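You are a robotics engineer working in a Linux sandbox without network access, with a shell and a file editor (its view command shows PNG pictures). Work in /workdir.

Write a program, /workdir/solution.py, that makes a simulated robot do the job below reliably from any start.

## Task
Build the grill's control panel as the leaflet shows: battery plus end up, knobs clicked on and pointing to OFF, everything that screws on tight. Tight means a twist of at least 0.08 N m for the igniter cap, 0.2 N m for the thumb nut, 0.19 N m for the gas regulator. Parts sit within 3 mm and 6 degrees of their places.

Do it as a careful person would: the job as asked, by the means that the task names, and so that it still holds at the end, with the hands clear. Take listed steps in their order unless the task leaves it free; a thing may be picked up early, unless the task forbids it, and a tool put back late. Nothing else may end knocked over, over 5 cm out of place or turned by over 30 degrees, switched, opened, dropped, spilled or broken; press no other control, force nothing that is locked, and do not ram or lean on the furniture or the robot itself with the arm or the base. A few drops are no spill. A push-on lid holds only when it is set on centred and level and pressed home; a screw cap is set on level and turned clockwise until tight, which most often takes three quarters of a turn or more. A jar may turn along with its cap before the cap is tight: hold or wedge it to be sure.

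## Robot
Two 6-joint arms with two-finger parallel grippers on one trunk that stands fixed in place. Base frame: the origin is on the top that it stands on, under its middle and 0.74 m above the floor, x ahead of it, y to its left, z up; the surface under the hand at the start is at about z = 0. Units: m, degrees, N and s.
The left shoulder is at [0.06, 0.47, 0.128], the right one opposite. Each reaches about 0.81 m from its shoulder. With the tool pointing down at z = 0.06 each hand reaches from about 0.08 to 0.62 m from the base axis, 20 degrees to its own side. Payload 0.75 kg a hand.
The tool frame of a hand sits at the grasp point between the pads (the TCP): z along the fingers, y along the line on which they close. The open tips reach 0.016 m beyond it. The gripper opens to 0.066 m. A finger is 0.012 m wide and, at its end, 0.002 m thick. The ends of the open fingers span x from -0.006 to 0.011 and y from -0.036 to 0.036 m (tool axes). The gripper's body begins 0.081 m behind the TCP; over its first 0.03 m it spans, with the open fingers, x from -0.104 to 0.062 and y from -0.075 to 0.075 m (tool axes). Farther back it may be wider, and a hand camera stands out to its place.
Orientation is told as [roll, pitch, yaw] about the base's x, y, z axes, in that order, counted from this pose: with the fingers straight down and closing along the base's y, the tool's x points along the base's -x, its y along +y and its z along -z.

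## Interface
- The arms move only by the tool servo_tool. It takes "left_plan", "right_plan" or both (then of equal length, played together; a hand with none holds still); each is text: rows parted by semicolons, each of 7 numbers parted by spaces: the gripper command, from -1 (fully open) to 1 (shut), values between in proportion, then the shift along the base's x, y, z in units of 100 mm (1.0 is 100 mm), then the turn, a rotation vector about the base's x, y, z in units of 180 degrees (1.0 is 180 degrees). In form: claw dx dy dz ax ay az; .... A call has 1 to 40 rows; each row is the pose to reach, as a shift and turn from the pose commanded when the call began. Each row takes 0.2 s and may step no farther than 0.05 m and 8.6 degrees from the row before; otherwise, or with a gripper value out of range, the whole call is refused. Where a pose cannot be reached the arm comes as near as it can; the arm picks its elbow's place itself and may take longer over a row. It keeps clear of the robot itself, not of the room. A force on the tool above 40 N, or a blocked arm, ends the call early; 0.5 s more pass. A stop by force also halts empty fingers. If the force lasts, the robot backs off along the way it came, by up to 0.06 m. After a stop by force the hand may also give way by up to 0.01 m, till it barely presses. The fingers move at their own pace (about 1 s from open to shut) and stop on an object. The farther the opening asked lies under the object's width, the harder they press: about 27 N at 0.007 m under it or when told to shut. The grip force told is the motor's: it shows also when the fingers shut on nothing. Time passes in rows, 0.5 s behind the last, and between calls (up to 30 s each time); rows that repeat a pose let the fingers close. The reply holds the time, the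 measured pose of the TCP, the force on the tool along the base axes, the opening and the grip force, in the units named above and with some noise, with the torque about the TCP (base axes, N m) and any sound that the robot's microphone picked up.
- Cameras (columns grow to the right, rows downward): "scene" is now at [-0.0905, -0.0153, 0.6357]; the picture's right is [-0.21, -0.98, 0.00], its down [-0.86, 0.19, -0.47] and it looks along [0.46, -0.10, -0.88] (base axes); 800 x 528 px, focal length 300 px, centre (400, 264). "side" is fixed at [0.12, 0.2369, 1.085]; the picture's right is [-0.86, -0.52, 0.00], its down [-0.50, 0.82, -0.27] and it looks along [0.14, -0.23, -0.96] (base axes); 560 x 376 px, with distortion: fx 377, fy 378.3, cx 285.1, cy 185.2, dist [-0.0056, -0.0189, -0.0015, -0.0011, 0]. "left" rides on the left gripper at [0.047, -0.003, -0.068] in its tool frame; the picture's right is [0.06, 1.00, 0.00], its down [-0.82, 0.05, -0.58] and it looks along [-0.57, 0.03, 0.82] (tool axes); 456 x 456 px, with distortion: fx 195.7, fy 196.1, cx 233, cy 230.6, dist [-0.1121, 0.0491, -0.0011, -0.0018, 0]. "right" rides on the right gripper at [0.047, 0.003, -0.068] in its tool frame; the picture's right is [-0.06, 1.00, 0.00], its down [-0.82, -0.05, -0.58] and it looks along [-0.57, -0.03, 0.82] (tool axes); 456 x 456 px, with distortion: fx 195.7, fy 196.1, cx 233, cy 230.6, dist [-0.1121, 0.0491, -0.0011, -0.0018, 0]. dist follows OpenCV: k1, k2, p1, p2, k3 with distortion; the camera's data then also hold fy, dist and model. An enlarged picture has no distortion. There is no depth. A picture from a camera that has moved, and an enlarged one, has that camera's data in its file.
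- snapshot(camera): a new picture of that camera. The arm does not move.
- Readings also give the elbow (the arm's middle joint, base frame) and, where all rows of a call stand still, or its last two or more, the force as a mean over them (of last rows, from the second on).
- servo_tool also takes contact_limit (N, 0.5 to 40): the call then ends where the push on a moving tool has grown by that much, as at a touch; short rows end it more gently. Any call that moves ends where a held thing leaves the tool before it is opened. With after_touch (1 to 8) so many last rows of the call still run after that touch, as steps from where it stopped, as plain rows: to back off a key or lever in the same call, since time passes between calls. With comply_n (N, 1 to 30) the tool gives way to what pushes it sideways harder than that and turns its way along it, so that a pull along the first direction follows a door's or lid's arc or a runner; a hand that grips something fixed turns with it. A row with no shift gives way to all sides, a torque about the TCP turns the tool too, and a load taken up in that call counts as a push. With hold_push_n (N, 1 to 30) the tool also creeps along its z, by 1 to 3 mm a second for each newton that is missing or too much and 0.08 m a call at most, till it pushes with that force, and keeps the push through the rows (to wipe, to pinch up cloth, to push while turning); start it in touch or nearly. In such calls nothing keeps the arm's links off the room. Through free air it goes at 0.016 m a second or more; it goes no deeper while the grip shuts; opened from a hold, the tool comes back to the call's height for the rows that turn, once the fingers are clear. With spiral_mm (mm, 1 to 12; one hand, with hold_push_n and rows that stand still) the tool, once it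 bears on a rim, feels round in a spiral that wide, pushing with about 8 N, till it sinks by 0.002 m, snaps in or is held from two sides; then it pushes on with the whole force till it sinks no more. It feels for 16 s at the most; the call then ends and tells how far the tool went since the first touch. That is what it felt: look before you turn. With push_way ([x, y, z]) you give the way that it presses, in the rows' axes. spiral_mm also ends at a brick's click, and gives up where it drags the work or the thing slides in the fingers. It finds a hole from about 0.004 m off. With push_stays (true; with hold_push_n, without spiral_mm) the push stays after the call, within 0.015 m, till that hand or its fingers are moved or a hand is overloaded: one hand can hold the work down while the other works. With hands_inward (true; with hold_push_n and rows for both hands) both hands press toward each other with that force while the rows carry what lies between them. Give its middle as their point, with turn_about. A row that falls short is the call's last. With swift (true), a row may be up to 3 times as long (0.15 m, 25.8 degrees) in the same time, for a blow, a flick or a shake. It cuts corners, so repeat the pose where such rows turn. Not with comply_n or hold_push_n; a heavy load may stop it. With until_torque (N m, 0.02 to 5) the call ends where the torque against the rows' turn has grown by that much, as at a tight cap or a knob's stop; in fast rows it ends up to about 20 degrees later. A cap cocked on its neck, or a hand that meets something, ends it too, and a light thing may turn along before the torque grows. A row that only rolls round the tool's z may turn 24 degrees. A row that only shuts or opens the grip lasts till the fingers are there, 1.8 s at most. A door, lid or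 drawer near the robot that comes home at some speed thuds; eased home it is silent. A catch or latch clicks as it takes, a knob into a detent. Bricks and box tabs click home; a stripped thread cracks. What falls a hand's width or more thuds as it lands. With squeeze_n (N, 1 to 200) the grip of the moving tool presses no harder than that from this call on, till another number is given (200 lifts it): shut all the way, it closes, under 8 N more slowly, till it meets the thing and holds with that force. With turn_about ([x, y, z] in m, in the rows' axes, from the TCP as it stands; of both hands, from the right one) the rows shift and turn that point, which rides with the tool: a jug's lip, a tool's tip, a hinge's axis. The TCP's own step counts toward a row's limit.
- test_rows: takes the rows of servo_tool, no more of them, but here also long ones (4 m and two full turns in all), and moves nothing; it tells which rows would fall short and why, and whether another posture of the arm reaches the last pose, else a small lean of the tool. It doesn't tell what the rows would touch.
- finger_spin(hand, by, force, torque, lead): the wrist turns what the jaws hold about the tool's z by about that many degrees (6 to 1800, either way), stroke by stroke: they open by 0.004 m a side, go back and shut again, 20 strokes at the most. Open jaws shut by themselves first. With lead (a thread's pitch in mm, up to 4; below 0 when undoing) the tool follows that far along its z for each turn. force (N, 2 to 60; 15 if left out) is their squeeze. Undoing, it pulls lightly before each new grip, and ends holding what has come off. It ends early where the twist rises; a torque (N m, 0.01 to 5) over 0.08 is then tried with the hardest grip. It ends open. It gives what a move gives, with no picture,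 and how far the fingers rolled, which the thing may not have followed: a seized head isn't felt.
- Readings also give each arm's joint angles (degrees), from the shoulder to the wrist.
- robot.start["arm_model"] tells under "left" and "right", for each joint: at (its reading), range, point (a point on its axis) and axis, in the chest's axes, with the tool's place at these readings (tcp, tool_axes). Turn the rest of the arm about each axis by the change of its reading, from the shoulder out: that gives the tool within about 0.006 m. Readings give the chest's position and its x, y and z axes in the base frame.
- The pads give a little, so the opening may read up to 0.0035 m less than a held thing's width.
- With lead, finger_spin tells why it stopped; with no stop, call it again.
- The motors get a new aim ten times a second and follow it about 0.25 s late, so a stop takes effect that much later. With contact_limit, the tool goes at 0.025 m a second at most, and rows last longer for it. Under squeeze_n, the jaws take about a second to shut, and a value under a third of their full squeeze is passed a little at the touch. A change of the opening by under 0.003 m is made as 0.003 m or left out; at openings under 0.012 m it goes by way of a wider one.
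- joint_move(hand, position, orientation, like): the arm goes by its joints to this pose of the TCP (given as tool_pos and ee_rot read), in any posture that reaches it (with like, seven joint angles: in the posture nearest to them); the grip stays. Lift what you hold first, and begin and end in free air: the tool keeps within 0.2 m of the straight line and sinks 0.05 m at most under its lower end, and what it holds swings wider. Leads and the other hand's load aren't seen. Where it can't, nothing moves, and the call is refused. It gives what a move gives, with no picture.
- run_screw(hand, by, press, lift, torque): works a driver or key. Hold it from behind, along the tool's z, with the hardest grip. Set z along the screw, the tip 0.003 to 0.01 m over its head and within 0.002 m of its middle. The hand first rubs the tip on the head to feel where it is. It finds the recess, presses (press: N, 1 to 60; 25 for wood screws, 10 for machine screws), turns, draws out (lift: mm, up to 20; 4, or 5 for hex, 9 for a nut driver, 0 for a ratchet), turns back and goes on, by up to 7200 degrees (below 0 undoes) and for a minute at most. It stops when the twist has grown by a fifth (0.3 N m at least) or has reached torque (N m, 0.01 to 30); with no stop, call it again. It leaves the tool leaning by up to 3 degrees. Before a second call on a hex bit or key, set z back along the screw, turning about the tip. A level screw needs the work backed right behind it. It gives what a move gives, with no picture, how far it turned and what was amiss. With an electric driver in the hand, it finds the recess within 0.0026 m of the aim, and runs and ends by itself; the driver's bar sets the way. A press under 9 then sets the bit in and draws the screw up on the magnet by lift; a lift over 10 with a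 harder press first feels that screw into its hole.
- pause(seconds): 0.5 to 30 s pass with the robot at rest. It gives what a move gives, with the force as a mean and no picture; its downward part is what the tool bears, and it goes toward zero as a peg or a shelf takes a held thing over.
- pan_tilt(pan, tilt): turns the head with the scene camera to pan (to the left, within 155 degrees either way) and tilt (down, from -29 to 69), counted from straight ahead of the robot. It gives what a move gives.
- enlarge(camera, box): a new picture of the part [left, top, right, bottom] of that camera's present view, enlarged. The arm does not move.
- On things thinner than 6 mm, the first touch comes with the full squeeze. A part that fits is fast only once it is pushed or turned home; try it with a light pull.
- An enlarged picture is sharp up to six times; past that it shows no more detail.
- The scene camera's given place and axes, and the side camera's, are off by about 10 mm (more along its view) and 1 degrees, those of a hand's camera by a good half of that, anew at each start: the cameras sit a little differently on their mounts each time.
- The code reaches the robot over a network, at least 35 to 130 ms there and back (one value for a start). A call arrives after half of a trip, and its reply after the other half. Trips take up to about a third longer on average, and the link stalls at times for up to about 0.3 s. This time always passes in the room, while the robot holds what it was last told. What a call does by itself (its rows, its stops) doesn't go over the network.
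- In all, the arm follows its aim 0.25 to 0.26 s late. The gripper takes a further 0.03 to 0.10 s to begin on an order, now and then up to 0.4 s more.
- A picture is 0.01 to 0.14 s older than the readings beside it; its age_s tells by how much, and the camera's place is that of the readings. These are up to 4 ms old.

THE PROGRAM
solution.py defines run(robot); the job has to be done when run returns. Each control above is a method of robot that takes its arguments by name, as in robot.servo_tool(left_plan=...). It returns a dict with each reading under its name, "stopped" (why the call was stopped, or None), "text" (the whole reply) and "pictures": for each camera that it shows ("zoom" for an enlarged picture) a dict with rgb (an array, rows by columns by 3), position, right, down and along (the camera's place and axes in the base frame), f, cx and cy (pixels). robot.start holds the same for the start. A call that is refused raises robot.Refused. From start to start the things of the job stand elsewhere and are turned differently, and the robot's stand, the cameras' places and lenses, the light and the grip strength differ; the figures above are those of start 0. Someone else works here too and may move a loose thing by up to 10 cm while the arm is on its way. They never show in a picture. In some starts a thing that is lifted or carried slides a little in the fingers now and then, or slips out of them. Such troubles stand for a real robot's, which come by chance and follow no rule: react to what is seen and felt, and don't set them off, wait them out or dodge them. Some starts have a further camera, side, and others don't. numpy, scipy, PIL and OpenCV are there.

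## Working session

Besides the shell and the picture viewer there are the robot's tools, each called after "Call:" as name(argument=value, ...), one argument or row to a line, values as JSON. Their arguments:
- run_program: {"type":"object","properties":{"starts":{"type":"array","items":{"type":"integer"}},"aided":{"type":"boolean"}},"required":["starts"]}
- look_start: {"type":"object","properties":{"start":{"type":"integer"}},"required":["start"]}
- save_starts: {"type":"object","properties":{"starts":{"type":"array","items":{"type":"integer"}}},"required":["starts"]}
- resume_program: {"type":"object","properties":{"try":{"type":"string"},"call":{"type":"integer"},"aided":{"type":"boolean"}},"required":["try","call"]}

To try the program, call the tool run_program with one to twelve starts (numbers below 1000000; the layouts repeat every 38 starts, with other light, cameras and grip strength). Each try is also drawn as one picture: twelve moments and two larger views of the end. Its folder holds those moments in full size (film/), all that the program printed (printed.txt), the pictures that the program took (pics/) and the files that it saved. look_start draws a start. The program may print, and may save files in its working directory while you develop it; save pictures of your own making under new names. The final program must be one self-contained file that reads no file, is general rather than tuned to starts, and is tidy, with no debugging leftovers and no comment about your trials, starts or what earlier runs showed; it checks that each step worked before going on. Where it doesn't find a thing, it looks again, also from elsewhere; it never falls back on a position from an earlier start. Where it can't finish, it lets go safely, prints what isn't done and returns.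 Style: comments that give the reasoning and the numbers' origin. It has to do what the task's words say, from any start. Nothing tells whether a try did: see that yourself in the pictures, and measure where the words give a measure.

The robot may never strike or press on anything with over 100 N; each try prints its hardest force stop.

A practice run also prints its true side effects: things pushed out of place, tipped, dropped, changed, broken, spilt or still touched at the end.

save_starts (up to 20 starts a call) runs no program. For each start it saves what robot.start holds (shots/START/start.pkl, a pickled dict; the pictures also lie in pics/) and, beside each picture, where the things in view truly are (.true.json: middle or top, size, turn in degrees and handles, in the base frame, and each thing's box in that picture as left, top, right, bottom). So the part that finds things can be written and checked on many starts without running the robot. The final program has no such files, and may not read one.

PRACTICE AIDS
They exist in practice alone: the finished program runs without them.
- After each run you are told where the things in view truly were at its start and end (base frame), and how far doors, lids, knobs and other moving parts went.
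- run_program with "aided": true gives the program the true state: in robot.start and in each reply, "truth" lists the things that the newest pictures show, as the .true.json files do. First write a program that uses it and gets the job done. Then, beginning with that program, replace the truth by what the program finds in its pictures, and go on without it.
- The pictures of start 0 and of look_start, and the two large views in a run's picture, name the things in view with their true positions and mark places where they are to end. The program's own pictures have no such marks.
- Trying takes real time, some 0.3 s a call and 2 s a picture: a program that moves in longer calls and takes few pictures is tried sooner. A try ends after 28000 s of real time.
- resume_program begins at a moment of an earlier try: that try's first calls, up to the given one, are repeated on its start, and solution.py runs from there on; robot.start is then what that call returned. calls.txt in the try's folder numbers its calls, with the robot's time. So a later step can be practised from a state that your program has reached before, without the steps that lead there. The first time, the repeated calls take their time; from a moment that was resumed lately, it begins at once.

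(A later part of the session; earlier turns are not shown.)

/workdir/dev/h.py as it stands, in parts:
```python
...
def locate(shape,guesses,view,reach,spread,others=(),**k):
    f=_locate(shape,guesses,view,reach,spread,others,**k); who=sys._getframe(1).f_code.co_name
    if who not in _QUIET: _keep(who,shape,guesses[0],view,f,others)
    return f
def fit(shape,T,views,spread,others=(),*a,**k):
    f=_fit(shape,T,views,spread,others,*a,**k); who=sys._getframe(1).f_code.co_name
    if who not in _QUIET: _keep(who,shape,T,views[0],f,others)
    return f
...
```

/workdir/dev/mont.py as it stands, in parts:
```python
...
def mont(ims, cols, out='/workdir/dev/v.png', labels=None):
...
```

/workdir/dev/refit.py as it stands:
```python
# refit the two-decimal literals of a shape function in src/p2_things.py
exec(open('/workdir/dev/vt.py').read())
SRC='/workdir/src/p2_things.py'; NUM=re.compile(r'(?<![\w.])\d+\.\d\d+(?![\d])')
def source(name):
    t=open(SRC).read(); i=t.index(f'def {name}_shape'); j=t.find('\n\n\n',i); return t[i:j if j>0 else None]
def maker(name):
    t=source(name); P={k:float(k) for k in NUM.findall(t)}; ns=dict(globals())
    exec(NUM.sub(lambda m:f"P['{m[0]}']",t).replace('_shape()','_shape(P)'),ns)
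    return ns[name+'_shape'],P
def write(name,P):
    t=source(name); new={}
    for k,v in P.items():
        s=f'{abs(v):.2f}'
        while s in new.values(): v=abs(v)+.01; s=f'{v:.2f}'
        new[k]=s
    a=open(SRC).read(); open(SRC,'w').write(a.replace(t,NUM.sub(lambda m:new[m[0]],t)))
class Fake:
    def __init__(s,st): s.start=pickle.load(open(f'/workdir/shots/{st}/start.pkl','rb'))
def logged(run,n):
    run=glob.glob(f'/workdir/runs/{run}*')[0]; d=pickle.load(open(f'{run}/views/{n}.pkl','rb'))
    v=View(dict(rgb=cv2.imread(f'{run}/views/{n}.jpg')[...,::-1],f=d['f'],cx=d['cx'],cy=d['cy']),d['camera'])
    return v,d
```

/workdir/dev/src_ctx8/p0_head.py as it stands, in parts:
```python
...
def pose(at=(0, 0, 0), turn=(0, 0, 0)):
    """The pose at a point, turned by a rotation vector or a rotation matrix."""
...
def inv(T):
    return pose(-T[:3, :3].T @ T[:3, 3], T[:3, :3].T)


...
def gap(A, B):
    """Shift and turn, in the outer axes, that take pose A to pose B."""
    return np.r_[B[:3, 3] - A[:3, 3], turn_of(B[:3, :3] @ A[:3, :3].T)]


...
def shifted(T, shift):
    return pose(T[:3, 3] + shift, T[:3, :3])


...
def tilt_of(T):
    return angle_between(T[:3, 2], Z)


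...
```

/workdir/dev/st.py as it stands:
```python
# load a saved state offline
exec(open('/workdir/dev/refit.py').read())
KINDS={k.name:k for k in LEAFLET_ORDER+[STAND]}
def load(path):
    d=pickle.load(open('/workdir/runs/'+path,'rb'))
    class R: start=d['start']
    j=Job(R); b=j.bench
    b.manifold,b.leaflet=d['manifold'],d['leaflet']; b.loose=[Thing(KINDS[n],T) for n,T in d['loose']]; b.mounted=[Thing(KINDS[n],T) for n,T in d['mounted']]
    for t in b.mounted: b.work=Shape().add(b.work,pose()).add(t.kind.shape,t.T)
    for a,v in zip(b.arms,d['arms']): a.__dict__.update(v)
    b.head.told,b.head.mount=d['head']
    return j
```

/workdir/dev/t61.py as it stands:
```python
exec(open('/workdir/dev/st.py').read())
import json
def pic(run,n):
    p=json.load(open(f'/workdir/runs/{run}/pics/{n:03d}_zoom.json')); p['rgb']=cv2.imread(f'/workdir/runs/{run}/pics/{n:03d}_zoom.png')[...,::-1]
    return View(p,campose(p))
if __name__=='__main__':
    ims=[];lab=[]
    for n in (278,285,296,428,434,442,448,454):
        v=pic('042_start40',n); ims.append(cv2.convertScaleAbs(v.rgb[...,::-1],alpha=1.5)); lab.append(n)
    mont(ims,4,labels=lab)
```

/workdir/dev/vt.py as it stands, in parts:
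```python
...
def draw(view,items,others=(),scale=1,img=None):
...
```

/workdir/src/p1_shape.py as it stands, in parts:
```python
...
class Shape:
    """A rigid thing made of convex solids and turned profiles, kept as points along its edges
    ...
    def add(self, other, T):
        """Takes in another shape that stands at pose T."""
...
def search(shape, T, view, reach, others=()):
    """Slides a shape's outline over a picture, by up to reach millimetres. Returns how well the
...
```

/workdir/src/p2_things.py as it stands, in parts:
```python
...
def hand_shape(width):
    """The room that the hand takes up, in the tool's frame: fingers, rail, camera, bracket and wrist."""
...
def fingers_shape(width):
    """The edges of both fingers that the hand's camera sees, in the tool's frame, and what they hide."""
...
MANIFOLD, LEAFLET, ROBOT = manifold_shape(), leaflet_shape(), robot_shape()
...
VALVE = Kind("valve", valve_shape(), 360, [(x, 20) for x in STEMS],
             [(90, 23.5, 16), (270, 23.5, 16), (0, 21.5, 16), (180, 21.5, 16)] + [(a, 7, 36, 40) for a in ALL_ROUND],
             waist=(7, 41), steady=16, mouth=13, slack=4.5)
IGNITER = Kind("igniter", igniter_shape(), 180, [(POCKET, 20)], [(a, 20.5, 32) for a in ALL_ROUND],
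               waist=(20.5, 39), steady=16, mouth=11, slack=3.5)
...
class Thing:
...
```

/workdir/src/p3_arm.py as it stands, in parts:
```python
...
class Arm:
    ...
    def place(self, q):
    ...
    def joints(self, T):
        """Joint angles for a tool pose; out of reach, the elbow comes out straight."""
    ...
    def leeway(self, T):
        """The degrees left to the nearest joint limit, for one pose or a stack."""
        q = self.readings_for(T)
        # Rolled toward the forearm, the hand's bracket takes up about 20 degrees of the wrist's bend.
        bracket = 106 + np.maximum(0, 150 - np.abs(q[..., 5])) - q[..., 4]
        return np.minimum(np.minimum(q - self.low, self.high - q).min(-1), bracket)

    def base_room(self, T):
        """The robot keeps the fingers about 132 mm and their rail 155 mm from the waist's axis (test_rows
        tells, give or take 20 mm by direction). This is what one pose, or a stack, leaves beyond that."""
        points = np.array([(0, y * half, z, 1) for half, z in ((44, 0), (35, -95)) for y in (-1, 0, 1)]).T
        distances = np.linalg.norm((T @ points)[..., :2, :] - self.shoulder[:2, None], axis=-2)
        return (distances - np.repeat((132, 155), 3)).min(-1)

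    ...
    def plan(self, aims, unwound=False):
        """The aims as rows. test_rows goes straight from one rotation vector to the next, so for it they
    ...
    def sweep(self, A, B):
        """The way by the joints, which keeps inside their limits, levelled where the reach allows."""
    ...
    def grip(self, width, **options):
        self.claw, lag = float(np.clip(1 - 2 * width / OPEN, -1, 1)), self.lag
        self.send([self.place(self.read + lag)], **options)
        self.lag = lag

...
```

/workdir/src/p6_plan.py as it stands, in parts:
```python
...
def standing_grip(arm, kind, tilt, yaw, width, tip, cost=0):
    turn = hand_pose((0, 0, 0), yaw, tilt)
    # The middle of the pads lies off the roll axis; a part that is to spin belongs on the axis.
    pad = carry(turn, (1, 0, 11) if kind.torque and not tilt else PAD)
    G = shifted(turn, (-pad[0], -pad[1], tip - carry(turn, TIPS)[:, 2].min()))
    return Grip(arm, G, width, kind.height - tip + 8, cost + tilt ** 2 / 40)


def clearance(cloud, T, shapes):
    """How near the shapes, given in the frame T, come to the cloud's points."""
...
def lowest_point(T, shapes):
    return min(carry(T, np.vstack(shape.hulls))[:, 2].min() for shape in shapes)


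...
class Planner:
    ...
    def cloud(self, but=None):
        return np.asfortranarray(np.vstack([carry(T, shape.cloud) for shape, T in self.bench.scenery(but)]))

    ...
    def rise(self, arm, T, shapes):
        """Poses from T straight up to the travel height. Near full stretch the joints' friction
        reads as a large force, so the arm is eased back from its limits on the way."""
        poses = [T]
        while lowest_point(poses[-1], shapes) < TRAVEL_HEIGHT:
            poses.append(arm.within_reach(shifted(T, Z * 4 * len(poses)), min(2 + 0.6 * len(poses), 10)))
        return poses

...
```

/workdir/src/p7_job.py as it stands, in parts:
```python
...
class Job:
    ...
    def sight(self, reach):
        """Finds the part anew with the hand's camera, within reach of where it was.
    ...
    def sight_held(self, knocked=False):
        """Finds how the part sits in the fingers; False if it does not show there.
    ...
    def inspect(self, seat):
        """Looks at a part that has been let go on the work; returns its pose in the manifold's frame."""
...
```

View /workdir/dev/v.png

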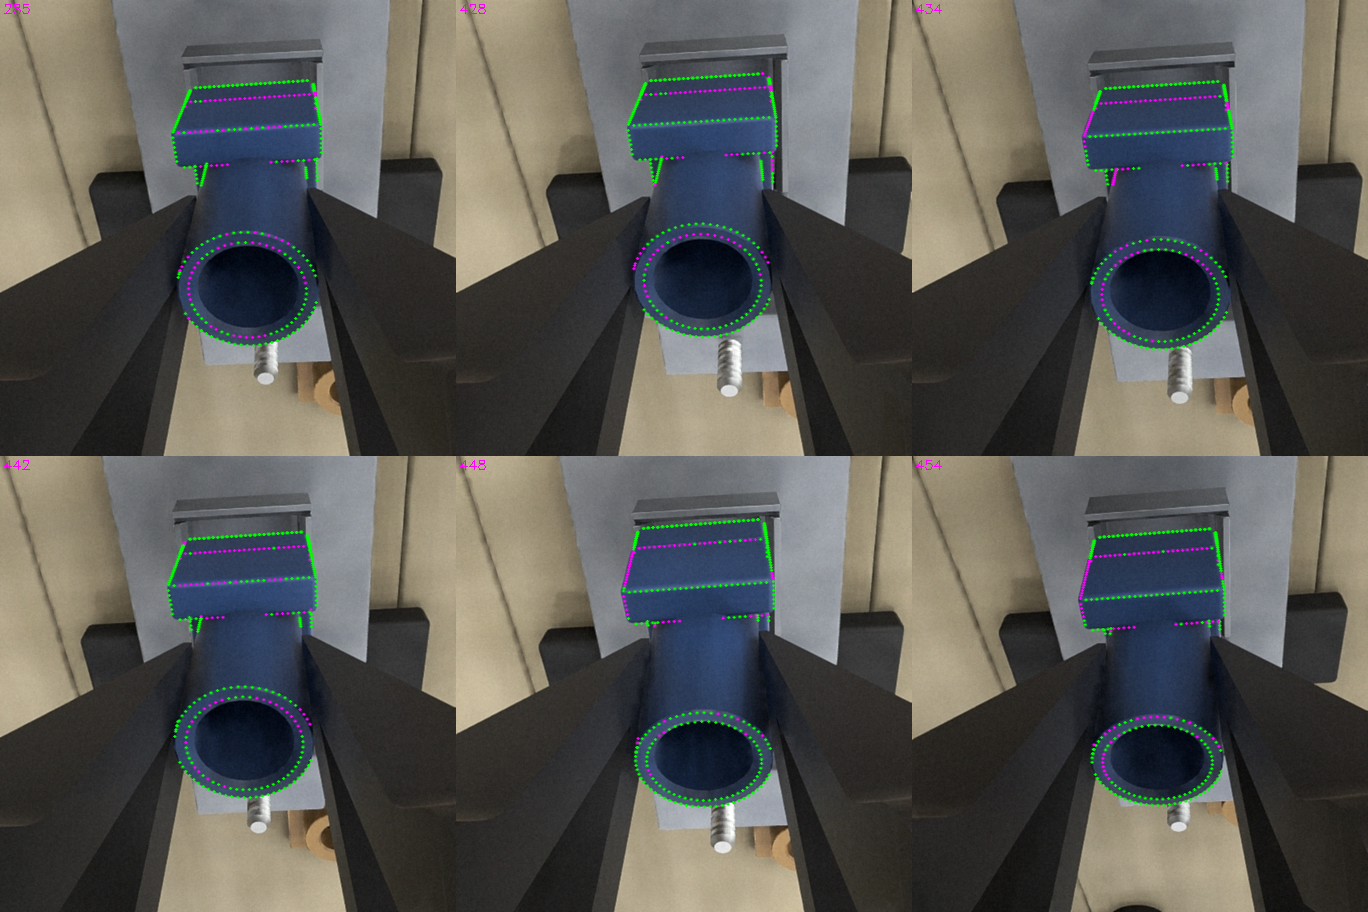

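```bash
cd /workdir && cat > dev/t63.py <<'E'
exec(open('/workdir/dev/t61.py').read().split("if __name__")[0])
j=load('043_start40/state3.pkl'); arm=j.arm=j.bench.arms[1]; arm.width=19.4; b=j.bench
j.thing=Thing(IGNITER,pose()); j.grip=standing_grip(arm,IGNITER,0,0,20.5,32)
print('mount',gap(arm.told_mount,arm.mount),'err',arm.error)
def cam(v): 
    tool=v.camera@inv(arm.told_mount); read=arm.joints(tool); return arm.place(read+arm.error)
ims=[];lab=[]
for seq in ((272,274,275,278,285),(422,424,425,428,434,442,448,454)):
    v=pic('042_start40',seq[0]); v.camera=arm.mount; fi=[(fingers_shape(19),pose(),1.5)]
    f=locate(IGNITER.shape,[inv(j.grip.G)],v,5,(.7,.3,.7,.5,.5,5),fi); j.hold=j.gripped=f.T
    for k,n in enumerate(seq[1:]):
        v=pic('042_start40',n); tool=cam(v); arm.look=lambda *a,**k:v
        if k!=1: r=j.sight_held(knocked=k>2)
        if k==0: continue
        v.camera=tool@arm.mount; oth=[(fingers_shape(19),tool,1.5),(IGNITER.shape,tool@j.hold,2)]
        w=locate(b.work,[b.manifold],v,10,(4,4,3,.4,.4,.7),oth)
        if k==1: W=w.T
        seat=IGNITER.seats[0]
        rel=lambda W:gap(seat,inv(W)@tool@j.hold@(pose(turn=Z*180) if (inv(W)@tool@j.hold)[0,0]<0 else pose()))
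        print(n,round(w.support,2),w.count,'work moved',gap(b.manifold@seat,w.T@seat),'part rel own',rel(w.T),'rel first',rel(W)[:3])
        ims.append(draw(v,[(b.work,w.T)],oth)); lab.append(n)
mont(ims[:8],4,labels=lab)
E
python3 dev/t63.py
```

```text
mount [ 7.2   4.78 -6.92  0.22  0.02  0.27] err [-0.24 -0.2  -0.15  0.69  1.37 -2.96]
275 0.74 1060 work moved [ 1.87  0.44  1.07 -0.43  0.68 -0.21] part rel own [27.55 -0.71 82.51  0.96  0.84  0.27] rel first [27.55 -0.71 82.51]
278 0.92 232 work moved [ 1.79 -0.7   0.65  0.04 -0.16 -0.22] part rel own [-1.77  0.13 20.18  0.08  0.11  0.46] rel first [-0.46 -0.22 19.76]
285 0.88 245 work moved [ 1.86 -0.61  0.6   0.06 -0.11 -0.22] part rel own [-2.49  0.7  30.07  0.14 -0.46  0.86] rel first [-1.18  0.32 29.62]
425 0.75 1029 work moved [ 1.85  0.43  1.05 -0.38  0.72 -0.21] part rel own [28.99 -0.65 84.89  1.11  0.09  0.29] rel first [28.99 -0.65 84.89]
428 0.88 264 work moved [ 1.64 -0.75  0.19  0.04 -0.17 -0.25] part rel own [-1.74 -1.02 22.98 -0.46 -0.69  0.02] rel first [-0.39 -1.54 22.11]
434 0.89 245 work moved [ 1.95 -0.56  0.49  0.05 -0.14 -0.19] part rel own [-1.93  0.42 23.46 -0.53  0.6  -0.41] rel first [-0.76  0.21 22.91]
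442 0.88 234 work moved [ 1.57 -0.5   0.37  0.05 -0.11 -0.19] part rel own [-3.53  1.49 31.1   0.5  -0.32  0.56] rel first [-2.35  0.79 30.45]
448 0.95 193 work moved [ 1.97 -0.57  0.45  0.08 -0.15 -0.22] part rel own [-4.84 -0.38 22.75 -0.45  6.64  0.81] rel first [-3.66 -0.57 22.17]
454 0.92 217 work moved [ 1.54 -0.37  0.41  0.06 -0.05 -0.22] part rel own [-3.83 -0.23 23.36  0.11  0.57  0.24] rel first [-2.83 -0.82 22.73]
```

View /workdir/dev/v.png

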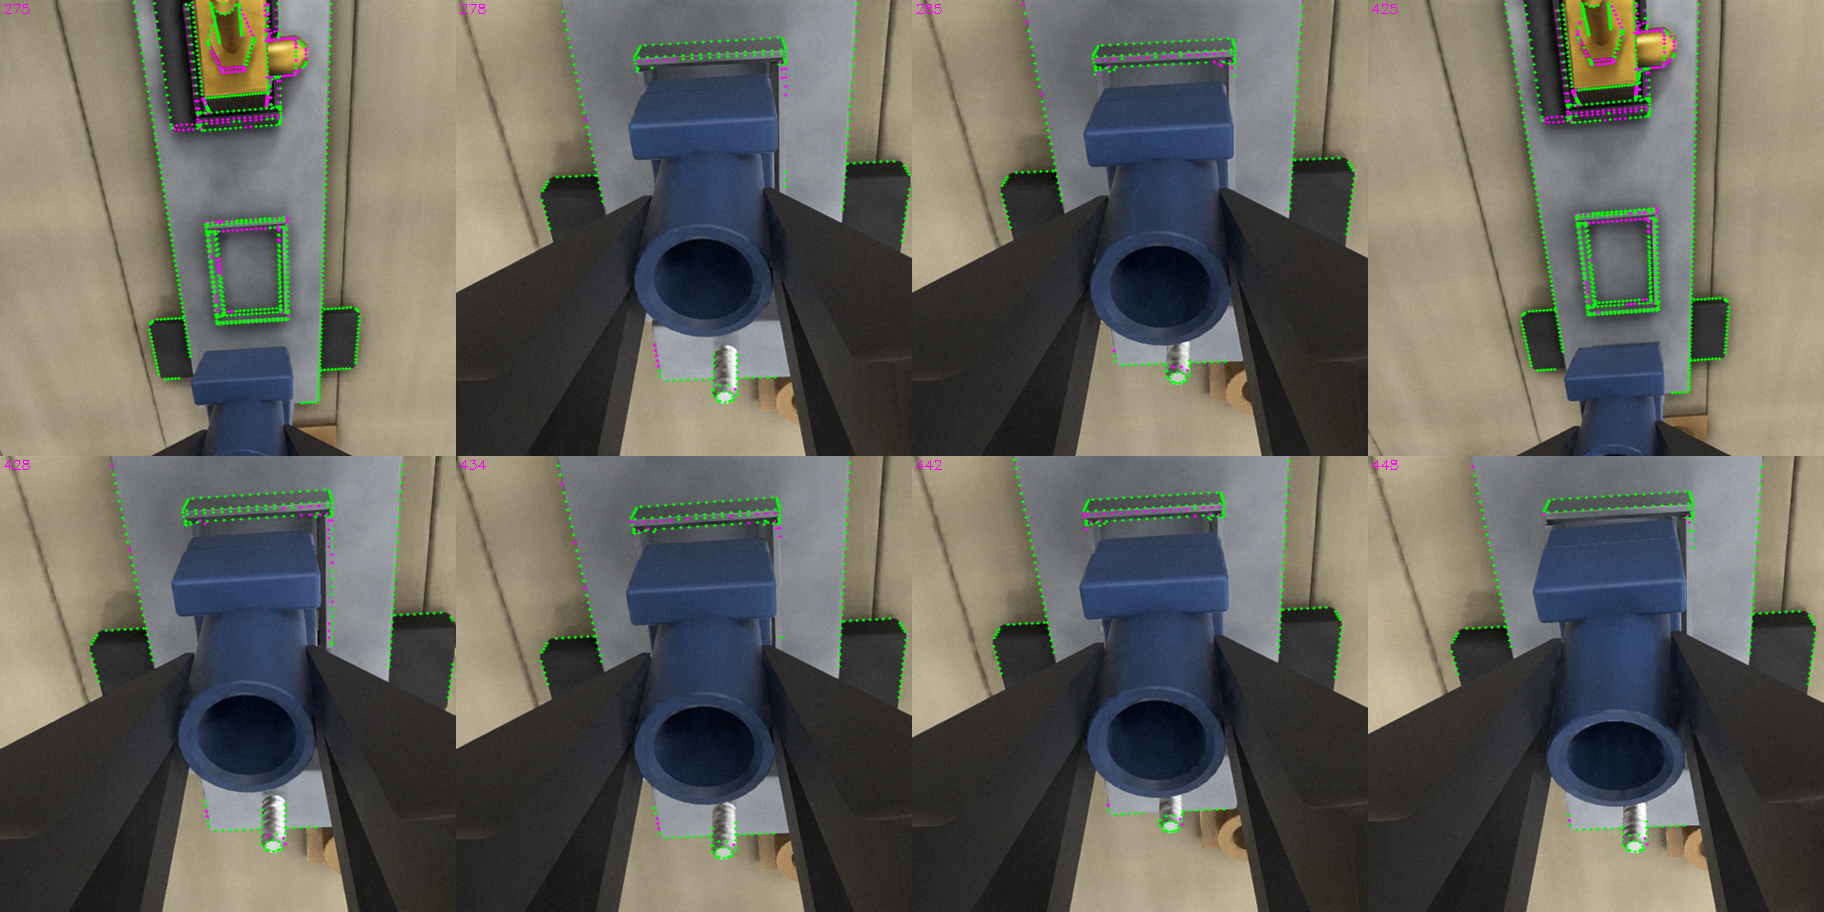

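```bash
cd /workdir && cat > dev/t64.py <<'E'
# would a close look at the work improve the aim?
exec(open('/workdir/dev/st.py').read())
import multiprocessing as mp
num=lambda s:np.array(re.findall(r'-?\d+\.?\d*',s),float)
def one(f):
    run=f.split('/')[-2]; out=[]; st=None
    for l in open(f):
        if ' ALIGN ' in l: seat=num(l.split('ALIGN')[1])[:3]; st=dict(seat=seat)
        if st is None: continue
        m=re.search(r' v(\d+) (\w+) ',l)
        if m and m[2]=='sight_work' and 'far' not in st: st['far']=int(m[1])
        if ' aligned ' in l: st['al']=1
        if m and m[2]=='sight_held' and 'al' in st and 'close' not in st: st['close']=int(m[1])
        if '  hover ' in l and 'close' in st and 'TRUE' in l:
            g=num(l.split('hover')[1])[:6]; t=num(l.split('TRUE')[1])[:3]
            vf,df=logged(run+'/',st['far']); vc,dc=logged(run+'/',st['close']); kind=KINDS[dc['kind']]
            work=Shape().add(MANIFOLD,pose())
            for n,T in dc['mounted']: work.add(KINDS[n].shape,T)
            vc.camera=dc['tool']@vc.camera; oth=[(fingers_shape(round(dc['width'])),dc['tool'],1.5),(kind.shape,dc['tool']@dc['T'],2)]
            W=df['T']; S=pose(st['seat']); res=[]
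            local=Shape().add(work,inv(S)); 
            for sp in ((1.5,1.5,1,.2,.2,.3),(3,3,3,.4,.4,.5)):
                c=fit(local,W@S,[vc],sp,oth,(8,5,3,2)); res+=[*(inv(W@S)@c.T)[:3,3],c.support,c.count]
            est=W[:3,:3].T@g[:3]; true=t[:2]-st['seat'][:2]-((0,7.5) if kind is VALVE else 0)
            out.append((kind.name,run,np.r_[est[:2]-true,res])); st=None
    return out
fs=sorted(sum([glob.glob(f'/workdir/runs/{a}*/log.txt') for a in sys.argv[1:]],[]))
cv2.setNumThreads(1)
with mp.Pool(4) as p: R=sum(p.map(one,fs),[])
pickle.dump(R,open('/workdir/dev/close.pkl','wb'))
for k in dict.fromkeys(r[0] for r in R):
    a=np.array([r[2] for r in R if r[0]==k]); e=a[:,:2]
    print(f'{k:12s}',len(a),'far err mean',e.mean(0),'sd',e.std(0),end=' ')
    for o in (2,7):
        d=a[:,o:o+2]; print('| close',(e-d).mean(0),(e-d).std(0),'d',d.std(0),'sup',np.quantile(a[:,o+3],[0,.5]),int(np.median(a[:,o+4])),end=' ')
    print()
E
nproc; sed -i 's#run=glob.glob(f./workdir/runs/{run}\*.)\[0\]#run=glob.glob(f"/workdir/runs/{run}*")[0] if run[-1]!="/" else "/workdir/runs/"+run#' dev/refit.py; OMP_NUM_THREADS=1 python3 dev/t64.py 040 041 043
```

```text
2
valve        48 far err mean [-0.03  0.79] sd [0.67 0.54] | close [0.03 0.58] [0.56 0.48] d [0.39 0.39] sup [0.7  0.83] 628 | close [0.04 0.59] [0.55 0.48] d [0.4  0.39] sup [0.69 0.83] 631 
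igniter      19 far err mean [0.33 0.21] sd [0.8  0.62] | close [ 0.26 -0.05] [0.63 0.64] d [0.42 0.32] sup [0.77 0.83] 396 | close [ 0.25 -0.06] [0.62 0.64] d [0.43 0.31] sup [0.77 0.82] 396 
panel        15 far err mean [0.25 0.31] sd [0.4  0.69] | close [ 0.36 -0.04] [0.65 0.49] d [0.42 0.41] sup [0.59 0.77] 499 | close [ 0.36 -0.07] [0.68 0.51] d [0.47 0.45] sup [0.61 0.76] 503 
thumb nut    30 far err mean [-0.05 -0.01] sd [0.57 0.99] | close [0.01 0.24] [0.58 1.08] d [0.32 0.41] sup [0.57 0.76] 74 | close [0.05 0.32] [0.59 1.06] d [0.44 0.36] sup [0.6  0.78] 73 
bezel        46 far err mean [ 0.19 -0.18] sd [0.7  0.85] | close [ 0.19 -0.03] [0.74 0.93] d [0.28 0.33] sup [0.59 0.78] 514 | close [ 0.19 -0.02] [0.75 0.92] d [0.31 0.31] sup [0.62 0.79] 513 
knob         45 far err mean [-0.02  0.04] sd [0.66 0.72] | close [0.02 0.06] [0.73 0.7 ] d [0.3  0.32] sup [0.54 0.81] 544 | close [0.02 0.04] [0.73 0.7 ] d [0.31 0.32] sup [0.54 0.81] 545 
battery      15 far err mean [-0.17  0.09] sd [0.64 1.  ] | close [-0.32  0.05] [0.63 0.88] d [0.3  0.26] sup [0.5  0.65] 440 | close [-0.33  0.02] [0.62 0.84] d [0.29 0.27] sup [0.5  0.63] 446 
igniter cap  15 far err mean [ 0.47 -0.62] sd [0.71 1.04] | close [ 0.44 -0.41] [0.81 0.96] d [0.56 0.34] sup [0.55 0.65] 275 | close [ 0.5  -0.43] [0.96 1.03] d [0.69 0.35] sup [0.56 0.67] 262 
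```

```bash
cd /workdir && cat > dev/t65.py <<'E'
exec(open('/workdir/dev/t61.py').read().split("if __name__")[0])
j=load('043_start40/state3.pkl'); b=j.bench
th=[t for t in b.loose if t.kind is IGNITER][0]; j.thing=th; seat=IGNITER.seats[0]
def at(arm,n):
    v=pic('042_start40',n); tool=v.camera@inv(arm.told_mount); arm.read=arm.joints(tool); v.camera=arm.tool@arm.mount; return v
arm=j.arm=b.arms[1]; arm.width=30.5; j.hold=None
vs=[at(arm,462),at(arm,463)]; it=iter(vs); arm.look=lambda *a,**k:next(it)
th.T=b.manifold@seat; th.sure=True
try: r=j.inspect(seat); print('inspect',gap(seat,r))
except Setback as e: print(e)
ims=[draw(vs[1],[(IGNITER.shape,th.T)])]
def show(p): print('plan',p.cost,p.final,p.grip and (p.grip.arm.side,p.grip.arm.joints(p.start@p.grip.G),tilt_of(p.end)))
show(j.planner.plan(th,seat))
for n in (510,513):
    for a in b.arms:
        v=at(a,n)
        if a.leeway(a.tool)>0 and abs(a.read[3])<60: arm=j.arm=a; break
    arm.width=40.5; arm.look=lambda *a,**k:v
    print(arm.side,arm.read,j.sight(20 if n==510 else 6),gap(seat,inv(b.manifold)@th.T),tilt_of(th.T),th.raised); ims.append(draw(v,[(IGNITER.shape,th.T)]))
    show(j.planner.plan(th,seat))
mont(ims,3)
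E
python3 dev/t65.py
```

```text
inspect [-5.13  2.64  7.69  6.05 19.17  1.71]
plan 7.80251795723719 True ('right', array([ 37.12,  -2.01, 125.87,  17.56,  41.16, -64.78]), np.float64(0.0))
right [ 34.21  -1.33 117.84  19.43  54.5  -60.43] False [-5.62  2.21  7.25  0.57 23.79 -0.5 ] 23.798763324672525 True
plan 8.131666358554096 True ('right', array([ 32.19,  -0.55, 125.78,  28.31,  44.2 , -74.82]), np.float64(0.0))
right [ 33.62   0.42 121.99  21.86  48.37 -63.34] True [-5.53  2.53  7.    0.35 23.69 -0.66] 23.691607276220402 True
plan 8.128346375831157 True ('right', array([ 32.13,  -0.35, 125.56,  28.23,  44.46, -74.61]), np.float64(0.0))
```

View /workdir/dev/v.png

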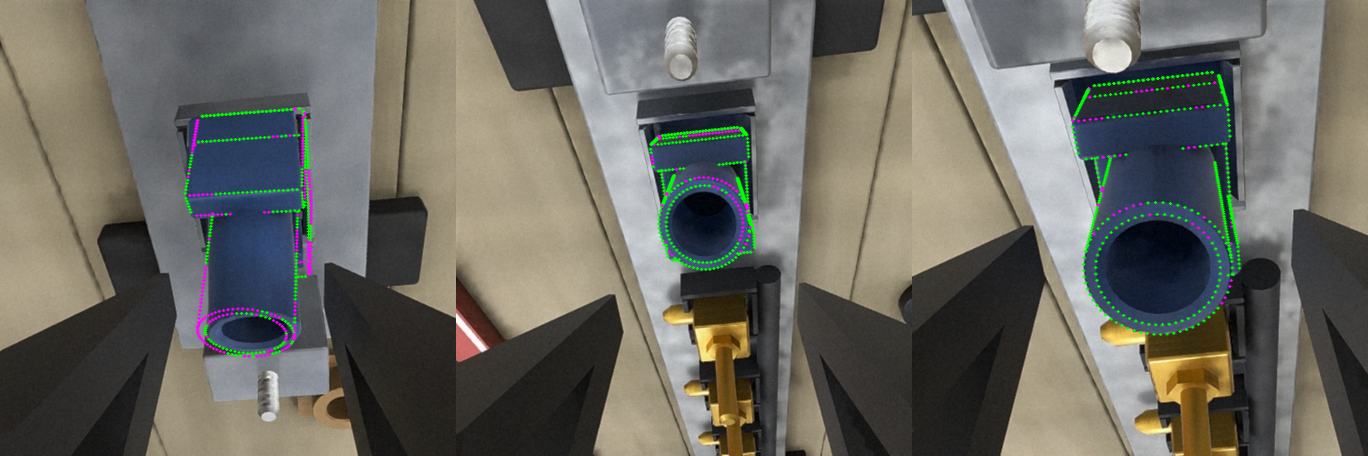

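```bash
cd /workdir && sed -n 468,480p runs/042_start40/calls.txt | tr '\n' ';'; echo; cat > dev/t66.py <<'E'
exec(open('/workdir/dev/st.py').read())
j=load('043_start40/state2.pkl'); b=j.bench; P=j.planner
th=[t for t in b.loose if t.kind is VALVE][0]; p=P.plan(th,VALVE.seats[2]); arm=p.grip.arm; arm.width=p.grip.opening
goal=shifted(p.start@p.grip.G,Z*(p.grip.clear+8)); shapes=[hand_shape(round(arm.width))]; cloud=P.cloud(th)
print(arm.read,goal[:3,3],arm.joints(goal))
down=P.rise(arm,goal,shapes)
for T in down[::3]+down[-1:]: print(T[:3,3],arm.joints(T),round(clearance(cloud,T,shapes),1),round(float(arm.base_room(T)),1))
up=P.rise(arm,arm.tool,shapes); over=arm.sweep(up[-1],down[-1])
for q in over[::8]: T=arm.place(q+arm.error); print(q,T[:3,3],round(clearance(cloud,T,shapes),1),round(lowest_point(T,shapes)))
E
python3 dev/t66.py
```

```text
468 563.3 s servo_tool;469 566.9 s servo_tool;470 567.0 s enlarge;471 568.3 s servo_tool;472 569.6 s servo_tool;473 569.7 s enlarge;474 579.8 s servo_tool;475 579.9 s enlarge;476 580.1 s enlarge;477 580.2 s enlarge;478 582.4 s pan_tilt;479 582.5 s snapshot;480 582.6 s enlarge;
[ -61.02   48.34   37.37  -11.26   78.93 -151.76] [ 85.25 337.36  93.18] [-75.28 -26.87 143.86  -2.69  77.69  -9.96]
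[ 85.25 337.36  93.18] [-75.28 -26.87 143.86  -2.69  77.69  -9.96] 24.1 -1.1
[ 85.25 337.36 105.18] [-73.97 -39.98 147.75  -3.66  73.55  -8.07] 12.6 -21.1
[ 85.25 337.36 117.18] [-72.13 -50.4  150.25  -5.02  71.19  -5.72] 3.8 -37.0
[ 85.25 337.36 129.18] [-70.21 -56.87 150.9   -6.39  70.78  -3.54] -0.3 -46.4
[ 85.25 337.36 137.18] [-68.96 -59.76 150.71  -7.27  71.06  -2.22] -1.1 -50.8
[ -61.03   45.51   38.42  -11.35   78.7  -150.73] [321.44 -83.75 133.65] 30.0 117
[ -61.39   39.48   49.42  -11.48   73.69 -142.19] [310.2  -70.13 133.84] 30.0 116
[ -61.75   34.04   58.97  -11.64   69.52 -133.75] [298.07 -54.28 134.03] 30.0 116
[ -62.1    28.86   67.76  -11.81   65.86 -125.36] [285.17 -36.36 134.22] 30.0 115
[ -62.46   23.78   76.04  -12.     62.61 -117.  ] [271.65 -16.55 134.41] 30.0 114
[ -62.82   18.73   83.91  -12.2    59.73 -108.68] [257.63   4.94 134.6 ] 30.0 114
[ -63.18   13.67   91.43  -12.4    57.2  -100.41] [243.27  27.91 134.79] 30.0 113
[-63.53   8.56  98.62 -12.58  55.06 -92.18] [228.69  52.12 134.98] 30.0 113
[-63.89   3.37 105.47 -12.73  53.33 -84.01] [214.03  77.33 135.17] 30.0 113
[-64.25  -1.94 111.98 -12.85  52.05 -75.92] [199.44 103.28 135.36] 30.0 113
[-64.6   -7.38 118.12 -12.91  51.28 -67.93] [185.04 129.7  135.55] 30.0 113
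[-64.96 -13.   123.86 -12.9   51.06 -60.05] [170.96 156.32 135.73] 30.0 113
[-65.32 -18.79 129.16 -12.82  51.46 -52.29] [157.33 182.86 135.92] 30.0 113
[-65.67 -24.79 133.98 -12.65  52.54 -44.67] [144.24 209.06 136.11] 30.0 113
[-66.03 -30.97 138.28 -12.42  54.31 -37.16] [131.81 234.64 136.3 ] 30.0 113
[-66.39 -37.32 142.02 -12.13  56.8  -29.77] [120.13 259.32 136.49] 30.0 114
[-66.74 -43.74 145.16 -11.82  59.96 -22.46] [109.28 282.85 136.68] 30.0 114
[-67.1  -50.14 147.71 -11.52  63.69 -15.19] [ 99.34 304.98 136.87] 25.8 115
[-67.46 -56.35 149.67 -11.24  67.81  -7.94] [ 90.35 325.48 137.06] 9.8 116
```

```bash
cd /workdir && python3 - <<'E'
import glob,re
for f in sorted(glob.glob('runs/0[234]*/log.txt')):
    last='';kind='';n0=0
    for l in open(f):
        m=re.match(r'\[(\d+)\] +(PICK|picked|ALIGN|aligned|hover|lowered|SETDOWN|SUNK|roll|tighten|pushed)\b ?(\S*)',l)
        if m:
            last=m[2]; n0=int(m[1])
            if last=='PICK': kind=m[3]
        if 'SETBACK' in l and ('left the tool' in l or 'does not show in the fingers' in l or 'has turned' in l):
            print(f[5:16],kind,last,'+',int(l[1:l.index(']')])-n0,re.sub(r'.*?(row \d+|does not show|has turned).*?(TRUE.*|$)',r'\1 \2',l.strip()))
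E
```

```text
027_start0/ bezel ALIGN + 2 does not show 
034_start4/ valve ALIGN + 1 row 4 
034_start6/ battery ALIGN + 1 row 5 
034_start8/ valve ALIGN + 1 row 5 
035_start14 valve picked + 1 row 4 
036_start9/ bezel aligned + 3 row 5 TRUE [-51.9   6.9  83. ] foot 60 yaw 89 tilt 97
036_start9/ bezel ALIGN + 2 has turned TRUE [-53.6  23.9 112. ] foot 94 yaw 13 tilt 24
036_start9/ bezel ALIGN + 2 has turned TRUE [-56.5  32.  111. ] foot 92 yaw 138 tilt 24
036_start9/ bezel ALIGN + 2 has turned TRUE [-53.5  27.9 113. ] foot 96 yaw -166 tilt 24
036_start9/ bezel pushed + 1 row 6 TRUE [-50.2  -9.1  90. ] foot 61 yaw -88 tilt 96
037_start11 bezel ALIGN + 1 row 5 TRUE [278. -72.   7.] foot 0 yaw 2 tilt 180
037_start11 battery PICK + 14 does not show TRUE [134.   0.  55.] foot 30 yaw 163 tilt 0
037_start12 valve ALIGN + 5 has turned TRUE [ 4.2  1.6 54. ] foot 20 yaw 0 tilt 14
037_start12 valve ALIGN + 5 has turned TRUE [ 5.1  0.5 55. ] foot 20 yaw 0 tilt 15
037_start4/ valve ALIGN + 5 has turned TRUE [-49.  12.  83.] foot 48 yaw -2 tilt 21
037_start4/ valve ALIGN + 5 does not show TRUE [-56.   1.  54.] foot 20 yaw 0 tilt 14
037_start4/ valve ALIGN + 4 row 8 TRUE [68.  6. 51.] foot 20 yaw 0 tilt 0
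037_start4/ thumb PICK + 9 row 4 TRUE [ 360. -219.    8.] foot 0 yaw -67 tilt 0
040_start12 thumb ALIGN + 1 row 6 TRUE [ -11.4 -108.4    8. ] foot 0 yaw 127 tilt 180
040_start14 igniter lowered + 3 does not show TRUE [131.  -1.  66.] foot 39 yaw -7 tilt 5
040_start14 thumb ALIGN + 1 row 6 TRUE [470. 218.  10.] foot -7 yaw -164 tilt 42
041_start18 valve ALIGN + 1 row 5 TRUE [-229.4  -83.2   31. ] foot 0 yaw 43 tilt 0
041_start19 valve ALIGN + 1 row 5 TRUE [-138.2   84.4   12. ] foot 0 yaw 144 tilt 90
043_start40 valve ALIGN + 1 row 4 TRUE [-37.6 -78.7  31. ] foot 0 yaw -92 tilt 0
```

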